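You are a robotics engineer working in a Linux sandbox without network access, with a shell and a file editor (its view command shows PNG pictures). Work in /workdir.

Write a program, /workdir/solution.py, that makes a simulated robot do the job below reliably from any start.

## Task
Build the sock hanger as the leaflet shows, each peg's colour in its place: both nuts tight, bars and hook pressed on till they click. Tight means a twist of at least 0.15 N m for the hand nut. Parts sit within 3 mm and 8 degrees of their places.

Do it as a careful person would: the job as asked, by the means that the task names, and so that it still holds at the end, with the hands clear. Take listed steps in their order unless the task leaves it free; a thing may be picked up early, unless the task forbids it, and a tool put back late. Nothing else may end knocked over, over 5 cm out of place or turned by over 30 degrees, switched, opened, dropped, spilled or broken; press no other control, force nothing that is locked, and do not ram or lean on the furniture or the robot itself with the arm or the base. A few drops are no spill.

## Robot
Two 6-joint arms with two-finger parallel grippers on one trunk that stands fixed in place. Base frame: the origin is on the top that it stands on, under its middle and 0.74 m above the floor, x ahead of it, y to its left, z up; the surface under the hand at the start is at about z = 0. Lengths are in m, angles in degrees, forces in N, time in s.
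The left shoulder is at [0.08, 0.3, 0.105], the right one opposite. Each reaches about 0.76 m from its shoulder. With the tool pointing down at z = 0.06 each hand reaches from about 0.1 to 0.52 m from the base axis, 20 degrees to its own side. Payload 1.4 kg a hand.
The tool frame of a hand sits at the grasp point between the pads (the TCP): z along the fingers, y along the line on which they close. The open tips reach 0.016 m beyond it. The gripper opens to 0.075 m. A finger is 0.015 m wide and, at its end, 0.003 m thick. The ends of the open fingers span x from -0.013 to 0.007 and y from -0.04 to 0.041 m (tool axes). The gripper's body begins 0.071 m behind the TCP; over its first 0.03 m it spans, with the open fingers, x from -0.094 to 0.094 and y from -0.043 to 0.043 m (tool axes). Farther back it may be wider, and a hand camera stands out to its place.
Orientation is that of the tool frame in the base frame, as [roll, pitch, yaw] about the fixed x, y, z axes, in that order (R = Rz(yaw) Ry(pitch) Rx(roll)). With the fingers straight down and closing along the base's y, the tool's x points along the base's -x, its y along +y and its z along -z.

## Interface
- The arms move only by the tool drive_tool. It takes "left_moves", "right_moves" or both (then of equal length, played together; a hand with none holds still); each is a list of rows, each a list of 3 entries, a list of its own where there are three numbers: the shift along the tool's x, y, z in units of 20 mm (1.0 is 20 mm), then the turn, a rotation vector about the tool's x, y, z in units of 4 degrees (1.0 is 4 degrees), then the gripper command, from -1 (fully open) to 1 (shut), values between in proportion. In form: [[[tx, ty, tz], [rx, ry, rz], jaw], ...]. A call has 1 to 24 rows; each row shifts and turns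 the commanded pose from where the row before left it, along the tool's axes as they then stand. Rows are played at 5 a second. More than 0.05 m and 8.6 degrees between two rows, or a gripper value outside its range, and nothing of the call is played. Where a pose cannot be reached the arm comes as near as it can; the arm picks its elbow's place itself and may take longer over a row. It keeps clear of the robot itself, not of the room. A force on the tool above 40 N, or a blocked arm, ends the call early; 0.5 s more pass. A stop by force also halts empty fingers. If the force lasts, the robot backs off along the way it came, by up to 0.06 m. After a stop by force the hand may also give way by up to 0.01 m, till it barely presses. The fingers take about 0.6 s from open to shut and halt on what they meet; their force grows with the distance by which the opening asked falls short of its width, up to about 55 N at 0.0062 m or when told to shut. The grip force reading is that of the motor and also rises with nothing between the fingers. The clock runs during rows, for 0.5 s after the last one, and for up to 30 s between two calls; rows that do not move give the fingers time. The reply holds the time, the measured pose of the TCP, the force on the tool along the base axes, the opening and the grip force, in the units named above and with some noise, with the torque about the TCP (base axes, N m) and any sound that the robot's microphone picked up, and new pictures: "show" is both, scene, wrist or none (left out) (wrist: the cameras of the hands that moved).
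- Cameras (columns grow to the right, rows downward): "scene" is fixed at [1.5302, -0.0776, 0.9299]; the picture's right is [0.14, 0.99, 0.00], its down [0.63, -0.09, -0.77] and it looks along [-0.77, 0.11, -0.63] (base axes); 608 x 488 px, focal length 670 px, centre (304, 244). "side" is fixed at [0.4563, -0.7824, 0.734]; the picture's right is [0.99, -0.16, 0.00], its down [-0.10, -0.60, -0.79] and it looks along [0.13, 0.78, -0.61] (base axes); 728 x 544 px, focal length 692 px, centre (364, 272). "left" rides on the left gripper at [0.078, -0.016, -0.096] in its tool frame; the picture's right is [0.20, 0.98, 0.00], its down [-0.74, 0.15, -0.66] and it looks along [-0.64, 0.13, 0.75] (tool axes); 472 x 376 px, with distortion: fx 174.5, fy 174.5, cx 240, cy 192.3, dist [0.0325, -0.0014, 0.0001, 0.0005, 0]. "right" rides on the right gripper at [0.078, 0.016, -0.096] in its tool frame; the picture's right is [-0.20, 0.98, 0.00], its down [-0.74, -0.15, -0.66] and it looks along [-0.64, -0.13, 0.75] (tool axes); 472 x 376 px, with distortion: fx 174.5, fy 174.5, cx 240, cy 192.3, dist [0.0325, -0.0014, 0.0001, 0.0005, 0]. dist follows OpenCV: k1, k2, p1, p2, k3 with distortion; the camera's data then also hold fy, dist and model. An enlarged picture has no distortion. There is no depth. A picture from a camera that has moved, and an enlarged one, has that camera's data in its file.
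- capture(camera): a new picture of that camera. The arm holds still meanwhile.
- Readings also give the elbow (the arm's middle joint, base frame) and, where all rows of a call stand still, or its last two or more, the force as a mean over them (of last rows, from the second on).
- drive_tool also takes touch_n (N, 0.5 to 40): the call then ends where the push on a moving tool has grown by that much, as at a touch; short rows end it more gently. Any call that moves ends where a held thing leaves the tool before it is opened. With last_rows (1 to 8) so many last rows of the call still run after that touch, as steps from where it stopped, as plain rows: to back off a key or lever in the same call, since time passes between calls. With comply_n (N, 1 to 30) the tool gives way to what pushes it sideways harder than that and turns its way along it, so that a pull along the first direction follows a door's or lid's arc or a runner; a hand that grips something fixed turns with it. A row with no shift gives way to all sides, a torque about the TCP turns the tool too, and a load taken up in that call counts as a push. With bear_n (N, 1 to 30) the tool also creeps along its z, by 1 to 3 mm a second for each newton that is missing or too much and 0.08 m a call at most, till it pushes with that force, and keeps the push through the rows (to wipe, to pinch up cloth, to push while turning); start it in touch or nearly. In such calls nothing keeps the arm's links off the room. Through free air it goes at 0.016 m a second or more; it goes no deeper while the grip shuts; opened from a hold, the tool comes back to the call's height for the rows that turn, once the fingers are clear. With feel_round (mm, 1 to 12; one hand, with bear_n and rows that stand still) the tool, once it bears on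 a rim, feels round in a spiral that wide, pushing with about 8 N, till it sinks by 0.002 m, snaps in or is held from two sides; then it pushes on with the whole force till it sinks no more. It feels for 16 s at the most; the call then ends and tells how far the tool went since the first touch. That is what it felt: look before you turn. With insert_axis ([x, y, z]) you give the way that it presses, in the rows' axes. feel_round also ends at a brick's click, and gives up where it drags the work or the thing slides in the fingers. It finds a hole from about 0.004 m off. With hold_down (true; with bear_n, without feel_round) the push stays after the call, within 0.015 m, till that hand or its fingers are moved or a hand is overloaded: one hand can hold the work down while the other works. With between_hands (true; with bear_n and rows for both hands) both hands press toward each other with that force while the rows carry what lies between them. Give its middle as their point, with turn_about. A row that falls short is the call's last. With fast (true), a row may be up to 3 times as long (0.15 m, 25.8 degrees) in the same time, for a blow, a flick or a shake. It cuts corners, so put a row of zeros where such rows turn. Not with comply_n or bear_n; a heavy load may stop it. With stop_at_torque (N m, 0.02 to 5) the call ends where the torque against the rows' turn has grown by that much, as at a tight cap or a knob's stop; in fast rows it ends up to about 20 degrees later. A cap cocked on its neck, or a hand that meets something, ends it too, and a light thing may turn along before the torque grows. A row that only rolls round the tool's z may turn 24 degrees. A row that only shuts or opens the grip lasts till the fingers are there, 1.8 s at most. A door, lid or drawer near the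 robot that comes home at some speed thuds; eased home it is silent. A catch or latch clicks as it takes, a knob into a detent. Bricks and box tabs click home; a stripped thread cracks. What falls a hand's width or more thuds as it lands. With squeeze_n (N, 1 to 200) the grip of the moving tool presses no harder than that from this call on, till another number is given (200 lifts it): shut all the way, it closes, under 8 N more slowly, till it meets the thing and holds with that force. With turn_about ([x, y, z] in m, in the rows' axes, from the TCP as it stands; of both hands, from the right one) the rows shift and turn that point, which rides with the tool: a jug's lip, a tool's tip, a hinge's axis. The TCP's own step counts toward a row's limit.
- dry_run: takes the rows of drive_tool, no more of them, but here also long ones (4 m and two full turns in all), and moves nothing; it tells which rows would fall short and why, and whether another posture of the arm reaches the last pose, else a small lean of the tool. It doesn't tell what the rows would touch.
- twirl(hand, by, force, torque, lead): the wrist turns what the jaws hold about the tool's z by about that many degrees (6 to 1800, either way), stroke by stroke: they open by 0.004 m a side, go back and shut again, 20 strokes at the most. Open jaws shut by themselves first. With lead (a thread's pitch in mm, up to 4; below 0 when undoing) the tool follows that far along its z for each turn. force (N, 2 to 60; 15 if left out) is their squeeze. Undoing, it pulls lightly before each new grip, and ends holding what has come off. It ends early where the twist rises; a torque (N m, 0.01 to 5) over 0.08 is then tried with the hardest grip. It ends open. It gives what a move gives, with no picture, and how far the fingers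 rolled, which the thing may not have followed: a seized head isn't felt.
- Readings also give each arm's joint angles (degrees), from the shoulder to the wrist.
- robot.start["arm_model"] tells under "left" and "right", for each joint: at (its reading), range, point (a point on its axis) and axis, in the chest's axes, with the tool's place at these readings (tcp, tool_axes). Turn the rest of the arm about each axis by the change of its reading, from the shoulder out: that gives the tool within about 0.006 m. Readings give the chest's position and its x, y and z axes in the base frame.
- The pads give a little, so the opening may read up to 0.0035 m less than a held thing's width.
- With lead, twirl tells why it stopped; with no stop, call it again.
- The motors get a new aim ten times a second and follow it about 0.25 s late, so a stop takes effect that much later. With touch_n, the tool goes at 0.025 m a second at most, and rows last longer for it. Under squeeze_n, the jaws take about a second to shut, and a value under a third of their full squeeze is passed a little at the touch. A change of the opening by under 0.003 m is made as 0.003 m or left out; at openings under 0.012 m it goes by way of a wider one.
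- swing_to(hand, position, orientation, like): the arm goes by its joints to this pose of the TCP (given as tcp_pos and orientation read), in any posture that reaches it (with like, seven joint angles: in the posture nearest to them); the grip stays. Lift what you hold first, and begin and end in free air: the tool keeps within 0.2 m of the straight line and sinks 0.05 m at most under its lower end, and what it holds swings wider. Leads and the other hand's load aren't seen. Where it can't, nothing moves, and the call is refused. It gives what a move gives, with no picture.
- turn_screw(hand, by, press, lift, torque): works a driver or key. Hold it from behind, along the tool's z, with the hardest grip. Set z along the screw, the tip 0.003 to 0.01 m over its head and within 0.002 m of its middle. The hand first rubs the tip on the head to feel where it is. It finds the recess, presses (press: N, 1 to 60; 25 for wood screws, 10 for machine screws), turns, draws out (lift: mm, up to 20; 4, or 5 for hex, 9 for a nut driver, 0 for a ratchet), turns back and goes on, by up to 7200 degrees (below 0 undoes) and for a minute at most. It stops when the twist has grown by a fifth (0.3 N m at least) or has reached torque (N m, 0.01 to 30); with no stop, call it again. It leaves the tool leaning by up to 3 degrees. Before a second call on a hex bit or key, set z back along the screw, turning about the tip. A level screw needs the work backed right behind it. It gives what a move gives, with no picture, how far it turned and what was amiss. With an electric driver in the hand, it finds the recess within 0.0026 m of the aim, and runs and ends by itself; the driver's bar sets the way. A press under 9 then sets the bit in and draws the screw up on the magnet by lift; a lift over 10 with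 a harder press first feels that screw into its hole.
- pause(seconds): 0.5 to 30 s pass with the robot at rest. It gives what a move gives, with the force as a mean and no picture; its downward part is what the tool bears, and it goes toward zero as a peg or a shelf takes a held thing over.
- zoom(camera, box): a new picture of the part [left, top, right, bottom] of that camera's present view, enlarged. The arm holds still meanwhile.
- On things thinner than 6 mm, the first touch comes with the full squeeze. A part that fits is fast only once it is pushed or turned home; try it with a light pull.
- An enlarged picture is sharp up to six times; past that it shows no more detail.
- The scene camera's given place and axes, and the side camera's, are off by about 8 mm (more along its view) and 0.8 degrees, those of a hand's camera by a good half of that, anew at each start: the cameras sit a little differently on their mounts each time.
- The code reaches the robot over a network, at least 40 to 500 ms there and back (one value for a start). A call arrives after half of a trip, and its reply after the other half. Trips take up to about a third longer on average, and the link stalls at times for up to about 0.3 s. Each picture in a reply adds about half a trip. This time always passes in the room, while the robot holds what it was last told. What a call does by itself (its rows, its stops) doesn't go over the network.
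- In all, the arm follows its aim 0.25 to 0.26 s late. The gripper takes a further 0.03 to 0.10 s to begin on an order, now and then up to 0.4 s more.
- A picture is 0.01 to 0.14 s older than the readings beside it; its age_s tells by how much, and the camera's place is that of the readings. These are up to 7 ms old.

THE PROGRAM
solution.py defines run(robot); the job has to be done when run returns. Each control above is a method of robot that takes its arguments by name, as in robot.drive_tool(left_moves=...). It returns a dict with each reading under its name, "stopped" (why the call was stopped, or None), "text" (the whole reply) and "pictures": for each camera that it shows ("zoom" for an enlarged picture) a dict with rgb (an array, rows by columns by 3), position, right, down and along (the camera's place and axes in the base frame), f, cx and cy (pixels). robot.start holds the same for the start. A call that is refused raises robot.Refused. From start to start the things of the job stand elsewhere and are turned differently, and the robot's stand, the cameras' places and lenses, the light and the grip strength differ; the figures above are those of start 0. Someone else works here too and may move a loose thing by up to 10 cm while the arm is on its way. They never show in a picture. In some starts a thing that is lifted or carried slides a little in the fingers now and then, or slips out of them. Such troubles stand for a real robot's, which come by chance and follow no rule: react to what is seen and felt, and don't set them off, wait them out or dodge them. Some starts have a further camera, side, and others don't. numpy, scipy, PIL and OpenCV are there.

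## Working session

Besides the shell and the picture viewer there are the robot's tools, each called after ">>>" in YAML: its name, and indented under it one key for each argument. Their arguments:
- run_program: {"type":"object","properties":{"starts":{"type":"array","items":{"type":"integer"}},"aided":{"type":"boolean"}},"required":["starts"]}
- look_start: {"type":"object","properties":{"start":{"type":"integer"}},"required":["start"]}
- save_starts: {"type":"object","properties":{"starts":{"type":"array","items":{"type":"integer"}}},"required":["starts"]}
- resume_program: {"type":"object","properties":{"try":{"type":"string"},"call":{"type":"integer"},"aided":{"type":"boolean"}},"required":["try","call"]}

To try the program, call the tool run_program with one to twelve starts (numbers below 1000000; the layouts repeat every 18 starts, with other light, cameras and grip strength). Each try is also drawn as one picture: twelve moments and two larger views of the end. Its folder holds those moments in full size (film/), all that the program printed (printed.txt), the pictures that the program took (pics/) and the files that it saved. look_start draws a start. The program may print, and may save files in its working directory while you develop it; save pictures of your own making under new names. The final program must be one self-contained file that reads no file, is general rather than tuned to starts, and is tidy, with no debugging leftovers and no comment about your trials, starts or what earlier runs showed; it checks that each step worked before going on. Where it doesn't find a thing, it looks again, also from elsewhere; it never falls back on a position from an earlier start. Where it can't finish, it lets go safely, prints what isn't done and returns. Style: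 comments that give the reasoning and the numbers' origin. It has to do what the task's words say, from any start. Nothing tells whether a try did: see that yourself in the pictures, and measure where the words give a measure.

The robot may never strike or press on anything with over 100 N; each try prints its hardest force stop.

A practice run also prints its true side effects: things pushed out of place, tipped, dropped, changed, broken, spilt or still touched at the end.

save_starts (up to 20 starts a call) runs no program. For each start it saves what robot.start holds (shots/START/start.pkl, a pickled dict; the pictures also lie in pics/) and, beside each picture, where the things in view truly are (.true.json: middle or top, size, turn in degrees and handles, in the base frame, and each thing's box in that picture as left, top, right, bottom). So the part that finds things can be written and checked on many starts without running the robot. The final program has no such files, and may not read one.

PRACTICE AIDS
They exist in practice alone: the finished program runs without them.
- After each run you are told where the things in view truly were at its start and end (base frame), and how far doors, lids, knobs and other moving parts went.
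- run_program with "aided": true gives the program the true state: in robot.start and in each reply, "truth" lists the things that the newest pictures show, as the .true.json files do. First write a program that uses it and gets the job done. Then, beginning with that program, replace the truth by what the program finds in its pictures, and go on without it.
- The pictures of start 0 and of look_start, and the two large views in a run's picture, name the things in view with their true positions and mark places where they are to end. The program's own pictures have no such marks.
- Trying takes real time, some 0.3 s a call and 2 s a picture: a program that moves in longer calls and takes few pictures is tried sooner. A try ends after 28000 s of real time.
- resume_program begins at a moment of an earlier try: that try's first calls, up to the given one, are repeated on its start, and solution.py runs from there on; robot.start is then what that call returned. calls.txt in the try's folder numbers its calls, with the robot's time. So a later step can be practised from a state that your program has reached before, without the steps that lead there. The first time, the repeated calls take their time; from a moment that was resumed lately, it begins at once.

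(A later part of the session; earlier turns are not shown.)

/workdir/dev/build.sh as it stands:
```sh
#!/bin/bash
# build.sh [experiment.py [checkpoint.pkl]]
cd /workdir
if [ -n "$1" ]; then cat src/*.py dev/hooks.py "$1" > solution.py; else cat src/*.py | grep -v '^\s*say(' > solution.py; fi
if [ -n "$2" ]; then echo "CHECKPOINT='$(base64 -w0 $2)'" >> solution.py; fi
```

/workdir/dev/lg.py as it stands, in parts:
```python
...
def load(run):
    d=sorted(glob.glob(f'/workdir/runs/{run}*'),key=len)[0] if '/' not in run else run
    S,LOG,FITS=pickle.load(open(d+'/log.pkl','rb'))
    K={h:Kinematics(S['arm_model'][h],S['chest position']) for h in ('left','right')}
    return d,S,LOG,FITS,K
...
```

```bash
cd /workdir; cat dev/pp.py | head -30; python3 - <<'E'
import pickle
log=pickle.load(open('runs/061_start132/log.pkl','rb'))
for x in log: print(type(x), len(x))
L=[x for x in log if isinstance(x,list)]
for l in L: print(type(l[0]), len(l), str(l[0])[:300])
E
```

```text
import sys
exec(open('/workdir/dev/lg.py').read())
from PIL import Image, ImageDraw
out=sys.argv[1]; cols=int(sys.argv[2]); ims=[]
for spec in sys.argv[3:]:
    run,ns=spec.split(':')
    d,S,LOG,FF,K=load(run); pf=picfiles(d,LOG)
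    sel=[]
    for t in ns.split(','):
        if '-' in t: a,b=map(int,t.split('-')); sel+=[n for n in range(a,b+1) if n in pf]
        else: sel.append(int(t))
    for n in sel:
        if n in pf:
            im=Image.open(pf[n]).convert('RGB').resize((472,376)); ImageDraw.Draw(im).text((4,360),run[-7:]+' '+str(n),fill=(255,0,0)); ims.append(im)
rows=-(-len(ims)//cols); M=Image.new('RGB',(472*cols,376*rows))
for i,im in enumerate(ims): M.paste(im,(i%cols*472,i//cols*376))
M.save('/workdir/view/'+out+'.png')
<class 'dict'> 22
<class 'list'> 1099
<class 'list'> 471
<class 'tuple'> 1099 (1, 'zoom', {'camera': 'scene', 'box': [0, 0, 608, 488]}, {'stopped': None, 'text': '1.00 times; it has an f, cx and cy of its own', '1.00 times; it has an f, cx and cy of its own': '', 'pictures': {'zoom': {'position': array([ 1.1308, -0.1839,  0.8518]), 'right': array([0.4068, 0.9135, 0.    ]), 'd
<class 'dict'> 471 {'n': 1, 'views': [(1, {'position': array([ 1.1308, -0.1839,  0.8518]), 'right': array([0.4068, 0.9135, 0.    ]), 'down': array([ 0.7102, -0.3163, -0.6289]), 'along': array([-0.5745,  0.2558, -0.7775]), 'f': 527.6, 'cx': 304.0, 'cy': 244.0, 'age_s': 0.044, 'call': 1}, array([[ 0.4069221 ,  0.6955435
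```

```bash
cd /workdir; python3 - <<'E'
import pickle
S,LOG,FF=pickle.load(open('runs/061_start132/log.pkl','rb'))
for n,name,a,r in LOG:
    if 368<=n<=382 and name!='zoom':
        print(n,name,str({k:v for k,v in a.items() if k!='like'})[:260])
        print('    ',r.get('text','')[:800].replace('\n',' | '))
E
```

```text
Traceback (most recent call last):
  File "<stdin>", line 3, in <module>
ValueError: too many values to unpack (expected 4)
```

```bash
cd /workdir; python3 - <<'E'
import pickle
S,LOG,FF=pickle.load(open('runs/061_start132/log.pkl','rb'))
for e in LOG:
    n,name,a,r=e[:4]
    if 366<=n<=382 and name!='zoom':
        print(n,name,str({k:v for k,v in a.items() if k!='like'})[:260])
        print('    ',r.get('text','')[:800].replace('\n',' | '))
E
```

```text
368 swing_to {'hand': 'right', 'position': [0.5338307513672996, -0.04029537887279975, 0.15968566136860451], 'orientation': [178.00089111079575, 46.4305039801285, -148.17689865326386]}
     time: 507.9 | left_tcp_pos: [0.2777, 0.2783, 0.3637] | left_orientation: [-179.1, 52.2, 176.2] | left_wrist_force: [0.1, -1.2, -0.2] | left_wrist_torque: [-0.02, -0.03, 0.03] | left_grip_width: 0.0327 | left_grasp_force: 0.0 | left_joint angles: [6.1, -25.5, 0.0, 75.8, 77.6, 90.9, 1.4] | left_elbow: [-0.033, 0.3102, 0.343] | right_tcp_pos: [0.5337, -0.0383, 0.1518] | right_orientation: [178.9, 45.3, -147.4] | right_wrist_force: [7.0, 3.9, 1.8] | right_wrist_torque: [-0.09, 0.01, 0.01] | right_grip_width: 0.0208 | right_grasp_force: 59.2 | right_joint angles: [27.8, 29.6, 0.0, 70.1, 35.2, 85.6, -3.3] | right_elbow: [0.193, -0.23, 0.3348] | chest position: [-0.0, 0.0001, 0.1049] | chest axes: [[1.0, 0.0, 0.0], [0.0, 1.0, 0.0], [0.0, 0.0, 1.0]]
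371 swing_to {'hand': 'right', 'position': [0.5353598848054413, -0.041191258674051594, 0.13751983872945622], 'orientation': [178.56084151883334, 45.39569988227339, -147.37635493073344]}
     time: 510.0 | left_tcp_pos: [0.2777, 0.2784, 0.3637] | left_orientation: [-179.1, 52.1, 176.2] | left_wrist_force: [0.1, -0.5, -1.0] | left_wrist_torque: [0.02, -0.06, 0.06] | left_grip_width: 0.0327 | left_grasp_force: 0.1 | left_joint angles: [6.1, -25.5, 0.0, 75.8, 77.6, 90.9, 1.4] | left_elbow: [-0.033, 0.3102, 0.343] | right_tcp_pos: [0.5344, -0.0403, 0.1361] | right_orientation: [178.8, 45.0, -147.3] | right_wrist_force: [1.2, 1.4, 2.4] | right_wrist_torque: [-0.05, 0.1, -0.08] | right_grip_width: 0.0208 | right_grasp_force: 59.0 | right_joint angles: [27.5, 29.7, 0.0, 73.4, 32.1, 85.2, -3.7] | right_elbow: [0.1939, -0.2299, 0.334] | chest position: [-0.0, 0.0001, 0.1049] | chest axes: [[1.0, 0.0, 0.0], [0.0, 1.0, 0.0], [0.0, 0.0, 1.0]]
374 drive_tool {'right_moves': [[[0.0, 0.0, 0.0], [0.0, 0.0, 0.0], 0.01866666666666661]]}
     time: 512.1 | left_tcp_pos: [0.2776, 0.2784, 0.3637] | left_orientation: [-179.2, 52.2, 176.2] | left_wrist_force: [0.2, 0.9, -0.9] | left_mean force: [-0.71, -1.28, -0.08] | left_wrist_torque: [0.0, -0.03, -0.02] | left_grip_width: 0.0327 | left_grasp_force: 0.0 | left_joint angles: [6.1, -25.6, 0.0, 75.8, 77.5, 91.0, 1.4] | left_elbow: [-0.033, 0.3102, 0.343] | right_tcp_pos: [0.5371, -0.0338, 0.1398] | right_orientation: [178.2, 46.6, -147.3] | right_wrist_force: [4.4, 3.0, 1.1] | right_mean force: [1.67, 1.55, -1.63] | right_wrist_torque: [-0.06, 0.09, 0.03] | right_grip_width: 0.0304 | right_grasp_force: 0.1 | right_joint angles: [27.8, 29.7, 0.0, 73.5, 30.5, 84.7, -3.4] | right_elbow: [0.1927, -0.2298, 0.3341] | right joints allow a turn about the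 tool's z of: [120.0, -110.0] | chest position: [-0.0, 0.0001, 0.1049] | chest 
375 swing_to {'hand': 'right', 'position': [0.5376346579801502, -0.03323250621118879, 0.14186327083279046], 'orientation': [178.15031747065814, 46.87943956197817, -147.32728075429316]}
     time: 513.2 | left_tcp_pos: [0.2776, 0.2785, 0.3637] | left_orientation: [-179.1, 52.2, 176.2] | left_wrist_force: [0.2, 0.4, -0.1] | left_wrist_torque: [0.02, -0.01, -0.02] | left_grip_width: 0.0327 | left_grasp_force: 0.0 | left_joint angles: [6.1, -25.6, 0.0, 75.8, 77.6, 91.0, 1.4] | left_elbow: [-0.033, 0.3102, 0.343] | right_tcp_pos: [0.5372, -0.0348, 0.14] | right_orientation: [178.2, 46.5, -147.5] | right_wrist_force: [0.8, 0.2, 0.7] | right_wrist_torque: [-0.01, -0.02, 0.0] | right_grip_width: 0.0304 | right_grasp_force: 0.1 | right_joint angles: [27.7, 29.7, 0.0, 73.3, 30.7, 84.6, -3.4] | right_elbow: [0.1927, -0.2298, 0.3341] | chest position: [-0.0, 0.0001, 0.1049] | chest axes: [[1.0, 0.0, 0.0], [0.0, 1.0, 0.0], [0.0, 0.0, 1.0]] | stops so far: 1, the hardest at 40 N
376 drive_tool {'right_moves': [[[-0.31001259999999997, 0.033322, -0.7351912], [0.014581818857914085, -0.2237069020380279, -0.020681398629372925], 0.01866666666666661], [[-0.3300922, 0.0078876, -0.5428223], [0.017006805430025782, -0.25676556414093493, -0.023642730993506583],
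     time: 514.5 | left_tcp_pos: [0.2776, 0.2785, 0.3637] | left_orientation: [-179.1, 52.2, 176.2] | left_wrist_force: [-0.7, 1.4, -0.6] | left_wrist_torque: [-0.02, 0.02, 0.01] | left_grip_width: 0.0327 | left_grasp_force: 0.1 | left_joint angles: [6.1, -25.6, 0.0, 75.8, 77.6, 91.0, 1.4] | left_elbow: [-0.033, 0.3102, 0.343] | right_tcp_pos: [0.53, -0.0386, 0.1655] | right_orientation: [178.6, 48.4, -147.1] | right_wrist_force: [3.8, 2.9, 1.1] | right_wrist_torque: [-0.01, 0.0, 0.03] | right_grip_width: 0.0366 | right_grasp_force: 0.0 | right_joint angles: [27.7, 26.2, 0.0, 74.0, 31.6, 84.7, -3.4] | right_elbow: [0.181, -0.2371, 0.3421] | right joints allow a turn about the tool's z of: [120.0, -110.0] | chest position: [-0.0, 0.0001, 0.1049] | chest axes: [[1.0, 0.0, 0.0], [0.0, 1.0, 0.0], [0.0, 0.0, 1.0]] | stops so far: 1, the h
379 drive_tool {'right_moves': [[[0.0, 0.0, 0.0], [0.0, 0.0, 0.0], 0.02399999999999991]]}
     time: 516.6 | left_tcp_pos: [0.2776, 0.2785, 0.3637] | left_orientation: [-179.1, 52.2, 176.2] | left_wrist_force: [-1.0, -0.6, -0.4] | left_mean force: [-0.24, 0.18, -0.23] | left_wrist_torque: [-0.01, -0.04, -0.01] | left_grip_width: 0.0327 | left_grasp_force: 0.1 | left_joint angles: [6.1, -25.6, 0.0, 75.8, 77.6, 91.0, 1.4] | left_elbow: [-0.033, 0.3102, 0.343] | right_tcp_pos: [0.5299, -0.0385, 0.1654] | right_orientation: [178.5, 48.4, -147.2] | right_wrist_force: [2.4, 1.4, -0.4] | right_mean force: [1.97, 1.19, 0.2] | right_wrist_torque: [-0.01, -0.01, 0.01] | right_grip_width: 0.0366 | right_grasp_force: 0.1 | right_joint angles: [27.7, 26.2, 0.0, 74.0, 31.7, 84.7, -3.4] | right_elbow: [0.181, -0.236, 0.3417] | right joints allow a turn about the tool's z of: [120.0, -110.0] | chest position: [-0.0, 0.0001, 0.1049] | chest
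380 drive_tool {'right_moves': [[[-0.16130714999999998, 0.02515315, -0.4049026], [0.03280051596831082, -0.09427408886431395, 0.001961563983465008], 0.02399999999999991], [[-0.32552725, 0.00817445, -0.5494633], [0.01723352482955905, -0.26069711458745337, -0.02369799277284695]
     time: 518.1 | left_tcp_pos: [0.2776, 0.2785, 0.3637] | left_orientation: [-179.1, 52.2, 176.2] | left_wrist_force: [0.5, 0.5, -0.4] | left_wrist_torque: [0.01, 0.03, 0.0] | left_grip_width: 0.0327 | left_grasp_force: 0.1 | left_joint angles: [6.1, -25.6, 0.0, 75.8, 77.6, 91.0, 1.4] | left_elbow: [-0.033, 0.3102, 0.343] | right_tcp_pos: [0.5229, -0.0433, 0.1952] | right_orientation: [178.8, 50.9, -147.0] | right_wrist_force: [3.4, 2.3, 0.3] | right_wrist_torque: [0.0, -0.01, 0.0] | right_grip_width: 0.0366 | right_grasp_force: 0.0 | right_joint angles: [27.6, 22.5, 0.0, 74.0, 32.8, 84.7, -3.4] | right_elbow: [0.167, -0.244, 0.3491] | right joints allow a turn about the tool's z of: [120.0, -110.0] | chest position: [-0.0, 0.0001, 0.1049] | chest axes: [[1.0, 0.0, 0.0], [0.0, 1.0, 0.0], [0.0, 0.0, 1.0]] | stops so far: 1, the hard
```

```bash
cd /workdir; dev/build.sh; python3 dev/lint.py; wc solution.py; md5sum solution.py; sed -n 1,400p solution.py
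```

```text
unused local sweep count
unused local sweep tool
long 1340 131
2928 lines
  2927  20359 158619 solution.py
2cb96fc013fd88e3ad0d5ec9380051d3  solution.py
"""Builds the sock hanger that the leaflet shows.

The arms are soft and their readings are off by more than the parts' play, so nothing is placed by the
readings alone. Each thing has a shape, which is fitted to the edges in the cameras' pictures; the same fits
calibrate the cameras and the arms. A part is looked at before it is gripped, over its place, while it goes
in and after it is let go. Whatever isn't where it should be is sought anew and brought again.

From the top down: poses, shapes, fitting, kinematics, the things, the arms, the workplace, finding things,
taking and placing, and the job. Lengths are in m and angles in radians, unless a comment or a name says
otherwise. Costs only rank the ways to do a thing: about 1 is easy, and 10 is at the end of an arm's reach.
"""

import contextlib
import itertools
import math

import cv2
import numpy as np
from scipy.linalg import block_diag
from scipy.spatial.transform import Rotation

MM = 0.001
DEG = math.pi / 180
UP = np.array([0.0, 0.0, 1.0])


# ---------------------------------------------------------------- poses

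def pose(rot=None, pos=None):
    out = np.eye(4)
    if rot is not None:
        out[:3, :3] = rot
    if pos is not None:
        out[:3, 3] = pos
    return out


def shift(x=0.0, y=0.0, z=0.0):
    return pose(pos=(x, y, z))


def inv(T):
    return pose(T[:3, :3].T, -T[:3, :3].T @ T[:3, 3])


def apply(T, points):
    return np.asarray(points, float) @ T[:3, :3].T + T[:3, 3]


def rot_exp(vector):
    return cv2.Rodrigues(np.asarray(vector, float))[0]


def rot_log(rot):
    return Rotation.from_matrix(rot).as_rotvec()


def rot_x(angle):
    return rot_exp((angle, 0, 0))


def rot_y(angle):
    return rot_exp((0, angle, 0))


def rot_z(angle):
    return rot_exp((0, 0, angle))


def step_pose(T, step):
    """T shifted by step[:3] and turned by step[3:], both along its own axes."""
    return T @ pose(rot_exp(step[3:]), step[:3])


def pose_step(A, B):
    """The step that step_pose needs to get from A to B."""
    D = inv(A) @ B
    return np.r_[D[:3, 3], rot_log(D[:3, :3])]


def yaw_of(T):
    return math.atan2(T[1, 0], T[0, 0])


def lean_of(T):
    return math.acos(np.clip(T[2, 2], -1, 1))


def wrap(angle, period=2 * math.pi):
    return (angle + period / 2) % period - period / 2


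def unit(vectors):
    return vectors / np.maximum(np.linalg.norm(vectors, axis=-1, keepdims=True), 1e-12)


def best_of(entries):
    return max(entries, key=lambda entry: entry[0])


def spread(shift_mm, turn_deg):
    """Covariance of a pose from standard deviations (one number, or one per axis)."""
    return np.diag(np.r_[np.broadcast_to(shift_mm, 3) * MM, np.broadcast_to(turn_deg, 3) * DEG] ** 2)


def standing(shift_mm, turn_deg):
    """Covariance of the pose of a thing that stands on a level surface."""
    return spread((shift_mm, shift_mm, 0.01), (0.01, 0.01, turn_deg))


# ---------------------------------------------------------------- shapes

# Surface colours as the cameras show them in even light (RGB).
PAINT = {'mat': (69, 70, 74), 'table': (195, 192, 184), 'white': (215, 215, 218),
         'teal': (45, 145, 145), 'wood': (165, 122, 72), 'orange': (215, 130, 45),
         'brass': (170, 135, 40), 'grey': (126, 129, 136), 'blue': (40, 95, 190),
         'yellow': (195, 168, 40), 'red': (180, 42, 46), 'black': (26, 26, 27),
         'steel': (105, 105, 108), 'hole': (35, 25, 20), 'paper': (205, 203, 200),
         'clear': (0, 0, 0)}  # clear things are in the arms' way, but hide nothing
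PAINTS = list(PAINT)


class Solid:
    """A convex piece between two like polygons, with its edges rounded by `r`.
    `lines` says which edges are looked for in pictures: all, the outline or none."""

    def __init__(self, low, high, paint, r=0.0, lines='all'):
        low, high = np.asarray(low, float), np.asarray(high, float)
        n, nxt = len(low), np.roll(np.arange(len(low)), -1)
        self.corners = np.r_[low, high]
        middle = self.corners.mean(0)
        normals = unit(np.r_[np.cross(high[nxt] - low, high - low[nxt]),
                             [np.cross(ring - middle, ring[nxt] - middle).sum(0) for ring in (low, high)]])
        centres = np.r_[(low + low[nxt] + high + high[nxt]) / 4, [low.mean(0), high.mean(0)]]
        normals *= np.sign(np.sum(normals * (centres - middle), 1))[:, None]
        self.planes = np.c_[normals, (self.corners @ normals.T).max(0) + r]
        sides = normals[:n]
        self.a, self.b = np.r_[low, high, low[nxt]], np.r_[low[nxt], high[nxt], high[nxt]]
        self.n1 = np.r_[sides, sides, sides]
        self.n2 = np.r_[np.tile(normals[n], (n, 1)), np.tile(normals[n + 1], (n, 1)), sides[nxt]]
        self.ball = np.r_[middle, np.linalg.norm(self.corners - middle, axis=1).max() + r]
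        self.paint, self.r, self.lines = PAINTS.index(paint), r, lines


def oblong(x, y, z):
    return [(x[0], y[0], z), (x[1], y[0], z), (x[1], y[1], z), (x[0], y[1], z)]


def about(middle, width):
    return middle - width / 2, middle + width / 2


def box(x, y, z, paint, r=0.0, lines='all'):
    """A box over the given ranges (mm)."""
    x, y, z = (np.array([min(span) + r, max(span) - r]) * MM for span in (x, y, z))
    return Solid(oblong(x, y, z[0]), oblong(x, y, z[1]), paint, r * MM, lines)


def taper(x0, y0, z0, x1, y1, z1, paint, lines='all'):
    """A piece that runs from one oblong to another (mm)."""
    return Solid(np.array(oblong(x0, y0, z0)) * MM, np.array(oblong(x1, y1, z1)) * MM, paint, 0.0, lines)


def rod(a, b, radius, paint, end_radius=None, sides=20, lines='all'):
    """A round piece from point a to point b (mm)."""
    a, b = np.array(a, float), np.array(b, float)
    axis = unit(b - a)
    e1 = unit(np.cross(axis, (0.0, 1.0, 0.0) if abs(axis[1]) < 0.9 else (1.0, 0.0, 0.0)))
    angles = np.arange(sides) * 2 * math.pi / sides
    ring = np.outer(np.cos(angles), e1) + np.outer(np.sin(angles), np.cross(axis, e1))
    ring *= 2 / (1 + math.cos(math.pi / sides))
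    return Solid((a + radius * ring) * MM, (b + (end_radius or radius) * ring) * MM, paint, 0.0, lines)


class Shape:
    """Solids gathered into arrays, for casting rays, measuring gaps and drawing edges."""

    def __init__(self, solids):
        self.solids = solids
        most = max(len(s.planes) for s in solids)
        self.planes = np.array([s.planes[np.arange(most) % len(s.planes)] for s in solids])
        self.balls = np.array([s.ball for s in solids])
        self.paints = np.array([s.paint for s in solids])
        self.a, self.b, self.n1, self.n2 = (np.concatenate([getattr(s, key) for s in solids])
                                            for key in ('a', 'b', 'n1', 'n2'))
        self.owner = np.concatenate([np.full(len(s.a), i) for i, s in enumerate(solids)])
        self.r = np.array([s.r for s in solids])[self.owner]
        lines = np.array([s.lines for s in solids])[self.owner]
        self.drawn = lines != 'none'
        self.sharp = (lines == 'all') & (np.sum(self.n1 * self.n2, 1) < math.cos(35 * DEG))
        self.corners = np.concatenate([s.corners for s in solids])
        self.low, self.high = self.corners.min(0) - self.r.max(), self.corners.max(0) + self.r.max()
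        self.middle, self.radius = (self.low + self.high) / 2, np.linalg.norm(self.high - self.low) / 2

    def cast(self, origin, rays, skip=None):
        """Distance to, and paint of, the first solid on each unit ray (inf and -1 for none)."""
        to_ball = self.balls[:, :3] - origin
        along = rays @ to_ball.T
        near = (np.sum(to_ball ** 2, 1) - along ** 2 < self.balls[:, 3] ** 2) & (along > -self.balls[:, 3])
        near &= self.paints != PAINTS.index('clear')
        if skip is not None:
            near[np.arange(len(rays)), skip] = False
        ray, solid = np.nonzero(near)
        room = (self.planes[:, :, 3] - self.planes[:, :, :3] @ origin)[solid]
        rate = np.einsum('kpi,ki->kp', self.planes[solid, :, :3], rays[ray])
        at = room / np.where(np.abs(rate) < 1e-9, 1e-9, rate)
        enter = np.where(rate <= -1e-9, at, -np.inf).max(1)
        hit = (enter < np.where(rate > -1e-9, at, np.inf).min(1)) & (enter > 0)
        order = np.argsort(-enter[hit])
        distance, paint = np.full(len(rays), np.inf), np.full(len(rays), -1)
        distance[ray[hit][order]] = enter[hit][order]
        paint[ray[hit][order]] = self.paints[solid[hit][order]]
        return distance, paint

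    def gap(self, points, reach=0.05):
        """Distance of each point from the shape, somewhat short near corners; `reach` at most."""
        flat = points.reshape(-1, 3)
        out = np.full(len(flat), reach)
        close = np.nonzero(np.all((flat > self.low - reach) & (flat < self.high + reach), 1))[0]
        flat = flat[close].T
        for solid in self.solids if len(close) else ():
            out[close] = np.minimum(out[close], (solid.planes[:, :3] @ flat - solid.planes[:, 3:]).max(0))
        return out.reshape(points.shape[:-1])

    def lowest(self, up):
        """The height of the lowest point along a direction."""
        return min((solid.corners @ up).min() - solid.r for solid in self.solids)

    def skin(self, spacing):
        """Points on the surface, about `spacing` apart, the corners among them."""
        points = []
        for solid in self.solids:
            low, high = np.split(solid.corners, 2)
            count = int(np.linalg.norm(high - low, axis=1).max() / spacing) + 2
            rings = [low + t * (high - low) for t in np.linspace(0, 1, count)]
            for cap in (low, high):
                count = int(np.linalg.norm(cap - cap.mean(0), axis=1).max() / spacing) + 2
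                rings += [cap.mean(0) + t * (cap - cap.mean(0)) for t in np.linspace(0, 1, count)[:-1]]
            for ring in rings:
                for a, b in zip(ring, np.roll(ring, 1, 0)):
                    points.append(np.linspace(a, b, int(np.linalg.norm(b - a) / spacing) + 1, endpoint=False))
        points = np.concatenate(points)
        points = points[np.argsort(-np.linalg.norm(points - self.middle, axis=1))]
        points = points[self.gap(points) > -self.r.max() - 0.5 * MM]
        return points[np.unique(np.floor(points / (0.8 * spacing)), axis=0, return_index=True)[1]]


# ---------------------------------------------------------------- fitting shapes to pictures

class Frame:
    """A pose that is known only so well (cov), perhaps riding on another frame."""

    def __init__(self, T, cov=None, parent=None, shape=None, name=''):
        self.T, self.cov, self.parent, self.shape, self.name = T, cov, parent, shape, name

    def __str__(self):
        return self.name + ' peg' * (self.name in COLOURS)

    def world(self):
        return self.T if self.parent is None else self.parent.world() @ self.T

    def chain(self):
        return [self] + (self.parent.chain() if self.parent else [])


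ROOM = Frame(np.eye(4))


def colour_features(rgb):
    """Log brightness and two chroma values; shading changes only the first."""
    rgb = np.asarray(rgb, np.float32) + 14  # the offset keeps the grain of dark areas small
    total = rgb.sum(-1)
    return np.stack([0.5 * np.log(total), 2.2 * (rgb[..., 0] - rgb[..., 2]) / total,
                     1.3 * (2 * rgb[..., 1] - rgb[..., 0] - rgb[..., 2]) / total], -1)


PAINT_FEATURES = colour_features(list(PAINT.values()))


def camera_pose(picture):
    axes = np.array([picture['right'], picture['down'], picture['along']], float).T
    return pose(Rotation.from_matrix(axes).as_matrix(), picture['position'])


class View:
    """A picture without distortion, and the frame of the camera that took it."""

    def __init__(self, picture, eye):
        self.rgb, self.eye = np.asarray(picture['rgb']), eye
        self.f, self.centre = picture['f'], np.array([picture['cx'], picture['cy']]) - 0.5
        self.size = np.array(self.rgb.shape[1::-1])
        self.blurred, self.shades = {}, []

    def features(self, blur):
        if blur not in self.blurred:
            self.blurred[blur] = colour_features(cv2.GaussianBlur(self.rgb.astype(np.float32), (0, 0), blur))
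        return self.blurred[blur]

    def pixels(self, points):
        local = apply(inv(self.eye.world()), points)
        return self.centre + self.f * local[..., :2] / np.maximum(local[..., 2:], 1e-3)

    def rays(self, pixels):
        flat = (np.asarray(pixels, float) - self.centre) / self.f
        return unit(np.concatenate([flat, np.ones_like(flat[..., :1])], -1)) @ self.eye.world()[:3, :3].T

    def colours(self, points, blur):
        return cv2.remap(self.features(blur), self.pixels(points)[None].astype(np.float32), None, cv2.INTER_LINEAR)[0]

    def shows(self, body):
        """Whether the ball round a body reaches into the picture."""
        x, y, z = apply(inv(self.eye.world()) @ body.world(), body.shape.middle)
        low, high = -self.centre / self.f, (self.size - self.centre) / self.f
        inside = np.r_[(x, y) - low * z, high * z - (x, y)] / np.hypot(1, np.r_[low, high])
        return min(inside.min(), z) > -body.shape.radius


def first_hits(bodies, origin, rays, own=None, skip=None):
    """Distance to, and paint of, what each ray meets first; of the body `own`, each ray skips one solid."""
    distance, paint = np.full(len(rays), np.inf), np.full(len(rays), -1)
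    for body in bodies:
        T = body.world()
        start = (origin - T[:3, 3]) @ T[:3, :3]
        to_middle = T[:3, :3] @ (body.shape.middle - start)
        beside = to_middle @ to_middle - np.maximum(rays @ to_middle, 0) ** 2
        near = np.nonzero(beside < body.shape.radius ** 2)[0]
        if len(near):
            d, p = body.shape.cast(start, rays[near] @ T[:3, :3], skip[near] if body is own else None)
            paint[near], distance[near] = np.where(d < distance[near], p, paint[near]), np.minimum(d, distance[near])
    return distance, paint


class Outline:
    """Points along those edges of a body that a view should show, with the colour step
    that is to be expected across each."""

    def __init__(self, view, body, scene, spacing):
        self.view, self.body = view, body
        shape, to_body = body.shape, inv(body.world()) @ view.eye.world()
        eye, to_cam = to_body[:3, 3], inv(to_body)
        sight = (shape.a + shape.b) / 2 - eye
        front1, front2 = np.sum(shape.n1 * sight, 1) < 0, np.sum(shape.n2 * sight, 1) < 0
        edges = np.nonzero(shape.drawn & ((front1 != front2) | (front1 & shape.sharp)))[0]
        a, b = apply(to_cam, shape.a[edges]), apply(to_cam, shape.b[edges])

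        # Cut the edges to the field of view, then space the points evenly in the picture.
        low, high = (4 - view.centre) / view.f, (view.size - 5 - view.centre) / view.f
        walls = np.array([[1, 0, -low[0]], [-1, 0, high[0]], [0, 1, -low[1]], [0, -1, high[1]], [0, 0, 1]]).T
        room_a, room_b = (p @ walls - [0, 0, 0, 0, 0.015] for p in (a, b))
        cut = room_a / np.where(room_a == room_b, 1e-12, room_a - room_b)
        t0, t1 = np.where(room_a < 0, cut, 0).max(1), np.where(room_b < 0, cut, 1).min(1)
        keep = (t0 < t1) & ~((room_a < 0) & (room_b < 0)).any(1)
        edges, a, b, t0, t1 = edges[keep], a[keep], b[keep], t0[keep], t1[keep]
        a, b = a + t0[:, None] * (b - a), a + t1[:, None] * (b - a)
        length = view.f * np.linalg.norm(a[:, :2] / a[:, 2:] - b[:, :2] / b[:, 2:], axis=1)
        count = np.floor(length / spacing + (edges * 0.618) % 1).astype(int)
        which = np.repeat(np.arange(len(edges)), count)
        s = (np.arange(len(which)) - np.repeat(np.cumsum(count) - count, count) + 0.5) / count[which]
        s = s * a[which, 2] / (s * a[which, 2] + (1 - s) * b[which, 2])
        edge, t = edges[which], t0[which] + s * (t1 - t0)[which]

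        # A rounded edge shows where the line of sight grazes it; a crease shows at its crest.
        run = shape.b[edge] - shape.a[edge]
        core = shape.a[edge] + t[:, None] * run
        crest = unit(shape.n1[edge] + shape.n2[edge])
        out = unit(np.cross(run, core - eye))
        out *= np.where(np.sum(out * crest, 1) < 0, -1, 1)[:, None]
        rim = (front1 != front2)[edge]
        bulge = np.where(rim[:, None], out, crest)
        local = core + shape.r[edge, None] * bulge
        sight = (local - eye) @ body.world()[:3, :3].T
        distance = np.linalg.norm(sight, axis=1)
        behind, paint = first_hits(scene, view.eye.world()[:3, 3], unit(sight), body, shape.owner[edge])
        own = shape.paints[shape.owner[edge]]
        slack = 0.8 * MM + 1.5 * shape.r[edge]
        seen = (behind > distance - slack) & ~((behind < distance + slack) & (paint == own))

        # Shading can reverse a small step in brightness, but hardly a large one, nor one in hue.
        step = np.where((rim & (paint >= 0))[:, None], PAINT_FEATURES[paint] - PAINT_FEATURES[own], 0)
        step[:, 1:] = np.where((rim & (paint < 0))[:, None], -PAINT_FEATURES[own, 1:], step[:, 1:])
        hued = np.linalg.norm(step[:, 1:], axis=1) > 0.3
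        step[:, 0] *= np.where(hued, 0.2, np.abs(step[:, 0]) > 0.3)
        step[~hued, 1:] = 0
        self.step = unit(step)[seen]
        self.plain = (rim & (paint != own))[seen]
        self.local = local[seen]
        normal = (out @ to_cam[:3, :3].T)[seen]
        self.normal = unit(normal[:, :2])
        self.start = view.pixels(apply(body.world(), self.local))

    def offsets(self):
        """How far each point lies outside the place where it was drawn (pixels)."""
        return np.sum((self.view.pixels(apply(self.body.world(), self.local)) - self.start) * self.normal, 1)

    def gradient(self):
        """The change of the offsets as the points move along the base axes."""
        eye = self.view.eye.world()
        cam = apply(inv(eye) @ self.body.world(), self.local)
        rate = np.c_[self.normal, -np.sum(self.normal * cam[:, :2], 1) / cam[:, 2]] * self.view.f / cam[:, 2:]
        return rate @ eye[:3, :3].T
```

```bash
cd /workdir; sed -n 400,820p solution.py
```

```text
        return rate @ eye[:3, :3].T

    def jacobian(self, free):
        points, rate = apply(self.body.world(), self.local), self.gradient()
        out = np.zeros((len(points), 6 * len(free)))
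        for i, frame in enumerate(free):
            sign = (frame in self.body.chain()) - (frame in self.view.eye.chain())
            if sign:
                T = frame.world()
                out[:, 6 * i:6 * i + 6] = sign * np.c_[rate @ T[:3, :3], np.cross(points - T[:3, 3], rate) @ T[:3, :3]]
        return out

    def profile(self, steps, pitch, blur):
        """How much the picture looks like each point's edge, at `steps` places to either side."""
        along = np.arange(-steps - 1, steps + 2) * pitch
        total = 0
        for aside in (-1.5, 0.0, 1.5):
            at = (self.start + aside * pitch * self.normal[:, ::-1] * (1, -1))[:, None] + along[:, None] * self.normal[:, None]
            total = total + cv2.remap(self.view.features(blur), at.astype(np.float32), None, cv2.INTER_LINEAR,
                                      borderMode=cv2.BORDER_REPLICATE)
        slope = (total[:, 2:] - total[:, :-2]) * (blur + 0.7) / (6 * pitch)
        size = np.linalg.norm(slope, axis=2)
        agree = np.einsum('nsk,nk->ns', slope, self.step)
        known = self.step.any(1)[:, None]
        return np.where(known, np.clip(agree, 0, None) * 0.6 + 0.4 * size * (agree > 0), 0.6 * size)


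def edge_score(strength):
    return strength / (strength + 0.04)  # a slope of 0.04 is a faint edge, some four times the grain


def edge_peaks(strength, pitch, most=4):
    """Places (pixels) and strengths of the best few edges in each profile."""
    mid, before, after = strength[:, 1:-1], strength[:, :-2], strength[:, 2:]
    peak = np.where((mid > before) & (mid >= after) & (mid > 0.012), mid, 0)
    best = np.argsort(-peak, 1)[:, :most]
    mid, before, after, peak = (np.take_along_axis(v, best, 1) for v in (mid, before, after, peak))
    fine = 0.5 * (before - after) / np.minimum(before - 2 * mid + after, -1e-9)
    return (best + 1 - strength.shape[1] // 2 + np.clip(fine, -0.5, 0.5)) * pitch, peak


class Fit:
    """Moves the free frames, within their uncertainty, till the bodies' edges lie on edges
    in the views. `scene` is all that can hide them or lie behind them."""

    NOISE = 1.2  # pixels; more than an edge's scatter, since neighbouring points err alike

    def __init__(self, views, bodies, scene, free, random=None):
        self.views, self.bodies, self.scene, self.free = views, bodies, scene, free
        self.priors = [frame.T.copy() for frame in free]
        self.prior_cov = np.zeros((6 * len(free),) * 2)
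        for i, frame in enumerate(free):
            self.prior_cov[6 * i:6 * i + 6, 6 * i:6 * i + 6] = frame.cov
        self.prior_info = np.linalg.inv(self.prior_cov)
        self.cov, self.outlines, self.matched = self.prior_cov, [], {}
        self.random = random or np.random.default_rng(0)

    def draw(self, spacing):
        """Lays out the outlines, with their points so many pixels apart. Returns whether any is in view."""
        drawn = []
        for view in self.views:
            scene = [body for body in self.scene + view.shades if view.shows(body)]
            drawn += [Outline(view, body, scene, spacing) for body in self.bodies if body in scene]
        self.outlines = [o for o in drawn if len(o.local)]
        return bool(self.outlines)

    def strayed(self):
        return np.concatenate([pose_step(prior, frame.T) for prior, frame in zip(self.priors, self.free)])

    def move(self, step):
        for i, frame in enumerate(self.free):
            frame.T = step_pose(frame.T, step[6 * i:6 * i + 6])

    def jacobian(self):
        return np.concatenate([o.jacobian(self.free) for o in self.outlines])

    def search(self, scale):
        """Tries many poses at random and closes in on the best; this gets past wrong edges
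        that would trap the refinement. Returns how widely it looked (pixels)."""
        if not self.draw(9):
            return 0.0
        J, cov = self.jacobian(), self.prior_cov * scale ** 2
        width = float(np.clip(3 * np.percentile(np.sqrt(np.sum(J @ cov * J, 1)), 80), 4, 90))
        pitch = max(1.0, width / 24)
        steps = int(width / pitch) + 2
        strength = np.concatenate([o.profile(steps, pitch, round(max(1.0, 0.7 * pitch), 1)) for o in self.outlines])
        some = self.random.permutation(len(J))[:500]
        J, score = (J[some] / pitch).astype(np.float32), edge_score(strength[some]).astype(np.float32)
        score -= score.mean(1, keepdims=True)
        score[:, [0, -1]] = 0
        mean, strayed, rows = np.zeros(len(cov)), self.strayed(), np.arange(len(J)) * score.shape[1]
        for soften in (3.0, 2.2, 1.6, 1.2, 0.9, 0.6, 0.4):
            soft = cv2.GaussianBlur(score, (2 * int(3 * soften) + 3, 1), soften).ravel()
            trials = mean + self.random.standard_normal((1200, len(cov))) @ np.linalg.cholesky(cov).T
            at = np.clip(trials.astype(np.float32) @ J.T + steps + 0.5, 0, 2 * steps).astype(np.int32)
            far = np.sum((trials + strayed) @ self.prior_info * (trials + strayed), 1)
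            best = trials[np.argsort(0.1 * far - soft[at + rows].sum(1))[:40]]
            mean, cov = best[:15].mean(0), 1.2 * np.cov(best.T) + 0.08 * cov
        self.move(mean)
        return width

    def refine(self, widths):
        """Least squares on the nearest likely edges, with an ever narrower idea of near."""
        self.matched = {}
        if not self.draw(6):
            return
        steps = int(2.5 * widths[0]) + 2
        place, strength = edge_peaks(np.concatenate([o.profile(steps, 1.0, 0.9) for o in self.outlines]), 1.0)
        merit = edge_score(strength) * np.sqrt(strength / np.maximum(strength[:, :1], 1e-9))
        rows = np.arange(len(place))
        for width in widths:
            J = self.jacobian()
            miss = place - np.concatenate([o.offsets() for o in self.outlines])[:, None]
            likely = merit * np.exp(-0.5 * (miss / width) ** 2)
            pick = likely.argmax(1)
            miss, weight = miss[rows, pick], likely[rows, pick] / self.NOISE ** 2
            self.cov = np.linalg.inv(J.T * weight @ J + self.prior_info)
            self.move(self.cov @ (J.T @ (weight * miss) - self.prior_info @ self.strayed()))
        found = np.split((np.abs(miss) < 1.5) & (strength[rows, pick] > 0.02),
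                         np.cumsum([len(o.local) for o in self.outlines])[:-1])
        self.matched = {(o.view, o.body): hit[o.plain] for o, hit in zip(self.outlines, found)}

    def polish(self):
        self.refine((4, 3, 2.5, 2))
        self.refine((2, 1.5, 1.2, 1, 1))

    def solve(self, tries=1):
        """Further tries start from poses drawn at random, and the one that finds most edges counts."""
        results = []
        for attempt in range(tries):
            if attempt:
                self.undo()
                self.move(np.linalg.cholesky(self.prior_cov) @ self.random.standard_normal(len(self.prior_cov)))
            scale = 1.0
            while self.search(scale) > 14 and scale > 0.05:
                scale *= 0.35
            self.polish()
            results.append((self.rating(), [frame.T for frame in self.free], self.cov, self.matched))
        _, Ts, self.cov, self.matched = best_of(results)
        self.put(Ts)
        return self

    def insist(self, body, covs):
        """A load may show so few edges in the first view that a wrong pose, farther along another view's line of
        sight, rates as well as the right one. So it is fitted with each of these uncertainties, and each time
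        sought anew in the first view alone, within what the others allow. Returns the best of these fits."""
        view, results = self.views[0], []
        for body.cov in covs:
            self.undo()
            fit = Fit(self.views, self.bodies, self.scene, self.free, self.random).solve()
            alone = Fit([view], [body], self.scene, self.free, self.random)
            others = [o.jacobian(self.free) for o in fit.outlines if (o.view, o.body) != (view, body)]
            alone.prior_info = fit.prior_info + 0.1 * sum(J.T @ J for J in others)
            alone.prior_cov = np.linalg.inv(alone.prior_info)
            alone.solve(3)
            fit.polish()
            results.append((0.5 * alone.rating() + fit.support(body)[0] + fit.rating(), fit, [frame.T for frame in self.free]))
        _, fit, Ts = best_of(results)
        self.put(Ts)
        return fit

    def support(self, body=None, view=None):
        """Which share of the expected outline was found, and how many points that is of."""
        hits = [hit for (v, b), hit in self.matched.items() if body in (None, b) and view in (None, v)]
        hits = np.concatenate(hits) if hits else np.zeros(0)
        return (float(hits.mean()) if len(hits) else 0.0), len(hits)

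    def rating(self):
        """The support, less for few points, which can match by chance."""
        support, count = self.support()
        return support * count / (count + 15)

    def shows(self, body=None, least=0.4, view=None):
        """Whether enough of an outline was found; the fewer its points, the less they tell against it."""
        support, count = self.support(body, view)
        return support > least - 1 / math.sqrt(count + 1)

    def agrees(self):
        """A right fit finds 0.6 to 0.9 of the outlines in each view, and a wrong one 0.45 at most."""
        return all(self.shows(least=0.55, view=view) for view in self.views)

    def cov_of(self, frame):
        i = 6 * self.free.index(frame)
        return self.cov[i:i + 6, i:i + 6]

    def put(self, Ts):
        for frame, T in zip(self.free, Ts):
            frame.T = T.copy()

    def undo(self):
        self.put(self.priors)


# ---------------------------------------------------------------- kinematics

# Link lengths (m), worked out from the joint axes in arm_model.
SHOULDER, UPPER_ARM, FOREARM, WRIST = 0.02, 0.264, 0.25224, 0.0739
FOREARM_BEND = 13.76 * DEG
TCP_FROM_WRIST = np.array([0.044, 0.0, 0.1664])


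def turns(axis, angles):
    """Rotation matrices about x, y or z (0, 1, 2) for an array of angles."""
    out = np.zeros(np.shape(angles) + (3, 3))
    i, j = (axis + 1) % 3, (axis + 2) % 3
    out[..., axis, axis] = 1
    out[..., i, i] = out[..., j, j] = np.cos(angles)
    out[..., j, i], out[..., i, j] = np.sin(angles), -np.sin(angles)
    return out


def poses(rot, pos):
    rot, pos = np.asarray(rot), np.asarray(pos, float)
    out = np.zeros(np.broadcast_shapes(rot.shape[:-2], pos.shape[:-1]) + (4, 4))
    out[..., :3, :3], out[..., :3, 3], out[..., 3, 3] = rot, pos, 1
    return out


def pointing(heading, tilt, roll=0.0):
    """Tool axes for fingers that lean out of the vertical by `tilt`, toward `heading`."""
    return turns(2, heading) @ turns(1, np.pi - np.asarray(tilt)) @ turns(2, roll)


def crook(q):
    """How far the elbow is from straight."""
    return q[..., 2] - FOREARM_BEND


class Kinematics:
    """Joint vectors hold the six real joints (radians): swing, shoulder, elbow, wrist pitch,
    wrist yaw and roll, signed alike for both arms. All methods take batches."""

    REAL = [0, 1, 3, 4, 5, 6]
    ZERO = np.array([0, 0, 0, 0, 90, 0])

    def __init__(self, model, chest):
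        mirror = np.sign(model['axis'][0][2])
        self.signs = np.array([mirror, 1, 1, 1, mirror, mirror])
        self.base = np.add(chest, [*model['point'][0][:2], model['point'][1][2]]).round(3)
        self.low, self.high = np.sort([self.from_reading(side) for side in np.transpose(model['range'])], 0)

    def from_reading(self, angles):
        return (np.asarray(angles, float)[self.REAL] - self.ZERO) * self.signs * DEG

    def to_reading(self, q):
        return np.insert(q / DEG * self.signs + self.ZERO, 2, 0.0).tolist()

    def chain(self, q):
        """The tool's pose, a point on each joint's axis, and each axis."""
        q = np.moveaxis(np.asarray(q, float), -1, 0)
        swing = turns(2, q[0])
        links = [swing @ turns(1, a) for a in (q[1], q[1] + q[2] - FOREARM_BEND, q[1] + q[2] + q[3])]
        points = [self.base + 0 * swing[..., 0], self.base + SHOULDER * swing[..., 0]]
        for link, length in zip(links, (UPPER_ARM, FOREARM, WRIST)):
            points.append(points[-1] + length * link[..., 2])
        rot = links[2] @ turns(0, q[4]) @ turns(2, q[5])
        axes = [swing[..., 2]] + 3 * [swing[..., 1]] + [links[2][..., 0], rot[..., 2]]
        return poses(rot, points[-1] + rot @ TCP_FROM_WRIST), np.stack(points + points[-1:], -2), np.stack(axes, -2)

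    def tool(self, q):
        return self.chain(q)[0]

    def jacobian(self, q, point=None):
        """Shift of a point on the tool (the TCP if left out) and turn, per radian of each joint."""
        T, points, axes = self.chain(q)
        return np.r_[np.cross(axes, (T[:3, 3] if point is None else point) - points).T, axes.T]

    def joints(self, T):
        """The elbow-up posture for a tool pose; NaN where the arm is too short."""
        rot = T[..., :3, :3]
        wrist = T[..., :3, 3] - rot @ TCP_FROM_WRIST - self.base
        swing = np.arctan2(wrist[..., 1], wrist[..., 0])
        rot = turns(2, -swing) @ rot
        pitch = np.arctan2(rot[..., 0, 2], rot[..., 2, 2]) % (2 * math.pi)
        yaw, roll = -np.arcsin(np.clip(rot[..., 1, 2], -1, 1)), np.arctan2(rot[..., 1, 0], rot[..., 1, 1])
        out = np.hypot(wrist[..., 0], wrist[..., 1]) - SHOULDER - WRIST * np.sin(pitch)
        up = wrist[..., 2] - WRIST * np.cos(pitch)
        cosine = (out ** 2 + up ** 2 - UPPER_ARM ** 2 - FOREARM ** 2) / (2 * UPPER_ARM * FOREARM)
        bend = np.arccos(np.where(np.abs(cosine) < 1, cosine, np.nan))
        shoulder = np.arctan2(out, up) - np.arctan2(FOREARM * np.sin(bend), UPPER_ARM + FOREARM * np.cos(bend))
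        elbow = bend + FOREARM_BEND
        return np.stack([swing, shoulder, elbow, pitch - shoulder - elbow, yaw, roll], -1)

    def margin(self, q):
        """How far the nearest joint is from its stop (radians). A straight elbow counts as one, and so does
        the wrist's fold: where its pitch and yaw add up to over 145 degrees, the pitch stays short of its aim."""
        fold = np.abs(q[..., 3:5]).sum(-1)
        room = np.minimum(np.minimum(q - self.low, self.high - q).min(-1), np.minimum(crook(q) - 12 * DEG, 142 * DEG - fold))
        return np.nan_to_num(room, nan=-1.0)


# ---------------------------------------------------------------- the things and the hand

# All sizes are in mm, measured on enlarged pictures. In the frames of the tray (the mat with
# its wooden holders) and of the spine, x runs along the spine, from the racks to the rails.
SPINE_TOP, MAT_TOP, RACK_TOP, RAIL_TOP = 88, 8, 76, 20
TENONS, STUD, SPINE_EYE, BAR_EYE, BAR_END, BEAM = (80, 135), 38, 170.1, 81.8, 94.7, 14
TENON_HEIGHT, STUD_HEIGHT, PLATE, COLUMN_TOP, POST_TOP = 10, 24, 7, 46, 59
PEG_LENGTH, PEG_HEAD, NUT_HEIGHT = 58, 15, 22
RACK_ROWS, RACK_PITCH = (-228, -272), 46
COLOURS = ('blue', 'yellow', 'red')  # the pegs go by these names


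def eye(x, y, z, wall, paint):
    return [box(x, (y[0], y[0] + wall), z, paint, 0.7), box(x, (y[1] - wall, y[1]), z, paint, 0.7),
            box((x[0], x[0] + wall), y, z, paint, 0.7), box((x[1] - wall, x[1]), y, z, paint, 0.7)]


def hole(x, z, radius):
    return rod((x, 0, z - 0.1), (x, 0, z + 0.02), radius, 'hole', lines='outline')


def tray_shape():
    solids = [box(about(0, 740), about(0, 255), (-3, MAT_TOP), 'mat', 3.5),
              box((-600, 470), (-450, 190), (-5, 0), 'table', lines='none')]
    for side in (-1, 1):
        block = about(side * 107.5, 16.2)
        solids += [box(block, about(0, 40.2), (MAT_TOP, SPINE_TOP - BEAM), 'wood', 0.5),
                   box(block, (10.35, 20.1), (71, 84), 'wood', 0.5), box(block, (-20.1, -10.35), (71, 84), 'wood', 0.5),
                   box((211.7, 358), about(side * 45, 10.6), (MAT_TOP, RAIL_TOP), 'wood', 0.5)]
        solids += [box(about(x, 20), (side * 118, side * 109.8), (MAT_TOP, 74), 'wood', 0.5) for x in RACK_ROWS]
    return Shape(solids + [box(about(x, 20.2), about(0, 236), (68, RACK_TOP), 'wood', 0.5) for x in RACK_ROWS])


def spine_shape():
    solids = [box(about(0, 323), about(0, 20.6), (-BEAM, 0), 'white', 1.9)]
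    for side in (-1, 1):
        solids += eye(about(side * SPINE_EYE, 19.4), about(0, 25.4), (-BEAM, 0), 3.7, 'white')
        x = side * STUD
        solids += [rod((x, 0, 0), (x, 0, 22.2), 2.9, 'brass'), rod((x, 0, 22.2), (x, 0, STUD_HEIGHT), 2.9, 'brass', 2)]
        for x in side * np.array(TENONS):
            solids += [box(about(x, 8), about(0, 8), (-1, 8), 'white', lines='outline'),
                       taper(about(x, 8), about(0, 8), 8, about(x, 6.3), about(0, 6.3), TENON_HEIGHT, 'white')]
    return Shape(solids)


def bar_shape():
    solids = [box(about(0, 12.9), about(0, 140), (0, BEAM), 'teal', 1.6),
              box(about(0, 17), about(0, 16.3), (0, BEAM), 'teal', 0.7)]
    for side in (-1, 1):
        solids += eye(about(0, 19.7), about(side * BAR_EYE, 25.7), (0, BEAM), 4, 'teal')
    return Shape(solids)


def peg_shape(paint):
    widths = [(17.3, 0), (17.3, 16.7), (11.4, 34.8), (13.15, 42.2), (7.65, PEG_LENGTH)]
    return Shape([box(about(0, 13.7), about(0, 23.6), (0, PEG_HEAD), paint, 1.8)] +
                 [taper(about(0, 10.3), about(0, w0), -z0, about(0, 10.3), about(0, w1), -z1, paint)
                  for (w0, z0), (w1, z1) in zip(widths, widths[1:])])


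def nut_shape():
    return Shape([rod((0, 0, 0), (0, 0, 7), 7.1, 'steel'), rod((0, 0, 7), (0, 0, 21), 11, 'orange', sides=24),
                  rod((0, 0, 21), (0, 0, NUT_HEIGHT), 11, 'orange', 10.2, sides=24), hole(0, NUT_HEIGHT, 3)])


def post_shape():
    return Shape([box(about(0, 100), about(0, 22.2), (0, PLATE), 'grey', 0.5),
                  rod((0, 0, PLATE), (0, 0, COLUMN_TOP), 7.5, 'grey'), rod((0, 0, COLUMN_TOP), (0, 0, 57.5), 5, 'grey'),
                  rod((0, 0, 57.5), (0, 0, POST_TOP), 5, 'grey', 4.1), hole(-STUD, PLATE, 3.4), hole(STUD, PLATE, 3.4)])


def hook_shape():
    bend = [(19.2 * math.cos(a), 0, 58.4 + 19.2 * math.sin(a)) for a in np.linspace(239.5, -21, 11) * DEG]
    wire = [(0, 0, 20.5), (0, 0, 33.2)] + bend
    return Shape([rod((0, 0, 0), (0, 0, 20.5), 11, 'white')] +
                 [rod(a, b, 4, 'white', sides=12, lines='outline') for a, b in zip(wire, wire[1:])])


# The leaflet's frame lies under the middle of its front edge, with y to the reader.
LEAFLET_WIDTH, LEAFLET_SLOPE, LEAFLET_DEPTH, BOARD = 423, 301, 191, 3
LEAFLET_BOARD = pose(rot_x(30 * DEG), (0, 0, 4 * MM))


def leaflet_shape():
    board = box(about(0, LEAFLET_WIDTH), (-BOARD, 0), (0, LEAFLET_SLOPE), 'paper')
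    return Shape([Solid(*np.split(apply(LEAFLET_BOARD, board.corners), 2), 'paper', lines='outline'),
                  box(about(0, 420), (-LEAFLET_DEPTH, -3), (0, 4), 'paper', lines='outline'),
                  *(taper(about(x, 3), (-182, -4), 4, about(x, 3), about(-117, 3), 196, 'paper', 'none') for x in (-130, 130))])


SHAPES = {'tray': tray_shape(), 'spine': spine_shape(), 'bar': bar_shape(), 'nut': nut_shape(),
          'post': post_shape(), 'hook': hook_shape(), 'leaflet': leaflet_shape(),
          **{paint: peg_shape(paint) for paint in COLOURS}}
SKINS = {name: shape.skin(0.03 if name == 'leaflet' else 0.008) for name, shape in SHAPES.items() if name != 'tray'}

# Sections of a finger along the tool's z: z, both ends in x, inner and outer face from the pad.
FINGER = [(13, -5.2, 6, 0.1, 2.1), (11, -7.3, 6.4, 0.2, 2.4), (-3, -19.8, 6.4, 0.4, 4.6),
          (-17, -32.5, 6.6, 1.2, 7.7), (-31, -44.5, 6.5, 2, 13.9), (-45, -61.6, 7, 3.3, 19.6),
          (-58, -95, 5, 4, 28), (-69, -95, 5, 4, 28)]
TIP, FULL_OPENING = 16, 75 * MM  # the tips touch things a little beyond where they are seen to end


def finger_shape(side):
    rings = [np.array(oblong((x0, x1), (side * y0, side * y1), z)) * MM for z, x0, x1, y0, y1 in FINGER]
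    return Shape([Solid(a, b, 'black', lines='outline' if b[0, 2] > -50 * MM else 'none')
                  for a, b in zip(rings, rings[1:])])


def palm_shape(mount):
    """The gripper's body, and the camera on its stalk: a 20 mm cube just behind the lens."""
    cube = box(about(0, 21), about(0, 21), about(-15.5, 21), 'black').corners
    return Shape([box((-95, 7), about(0, 90), (-88, -67), 'black', lines='none'),
                  rod((-44, 0, -88), (-44, 0, -195), 28.2, 'black', lines='outline'),
                  rod((-20, 0, -116), apply(mount, cube.mean(0)) / MM, 6, 'clear', sides=4, lines='none'),
                  Solid(*np.split(apply(mount, cube), 2), 'clear', lines='none')])


FINGER_SHAPES = {side: finger_shape(side) for side in (-1, 1)}
FINGER_SKINS = {side: np.r_[FINGER_SHAPES[side].skin(11 * MM),
                            np.array([(x, side * y, TIP) for x in (-5, 6) for y in (0, 3)]) * MM] for side in (-1, 1)}

# The arm's three links and its foot as round bars, and the post between the arms.
LINK_RADIUS = 0.046
LINK_SHAPES = [Shape([rod((0, 0, -30), (0, 0, length / MM + 30), LINK_RADIUS / MM, 'white', sides=8, lines='none')])
               for length in (UPPER_ARM, FOREARM, WRIST)]
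FOOT_SHAPE = Shape([rod((0, 0, -105), (0, 0, 0), 42, 'black', sides=8, lines='none'),
                    box(about(0, 69.4), about(0, 199), (-105.2, -104.5), 'black', lines='outline'),
                    box(about(0, 76), about(0, 204), (-105, -35), 'clear', lines='none')])
TRUNK_SHAPE = Shape([rod((0, 0, z0), (0, 0, z1), r0, 'black', r1, sides=12, lines='none')
                     for z0, z1, r0, r1 in ((0, 50, 51, 51), (50, 115, 46, 27), (115, 900, 22, 22))])
```

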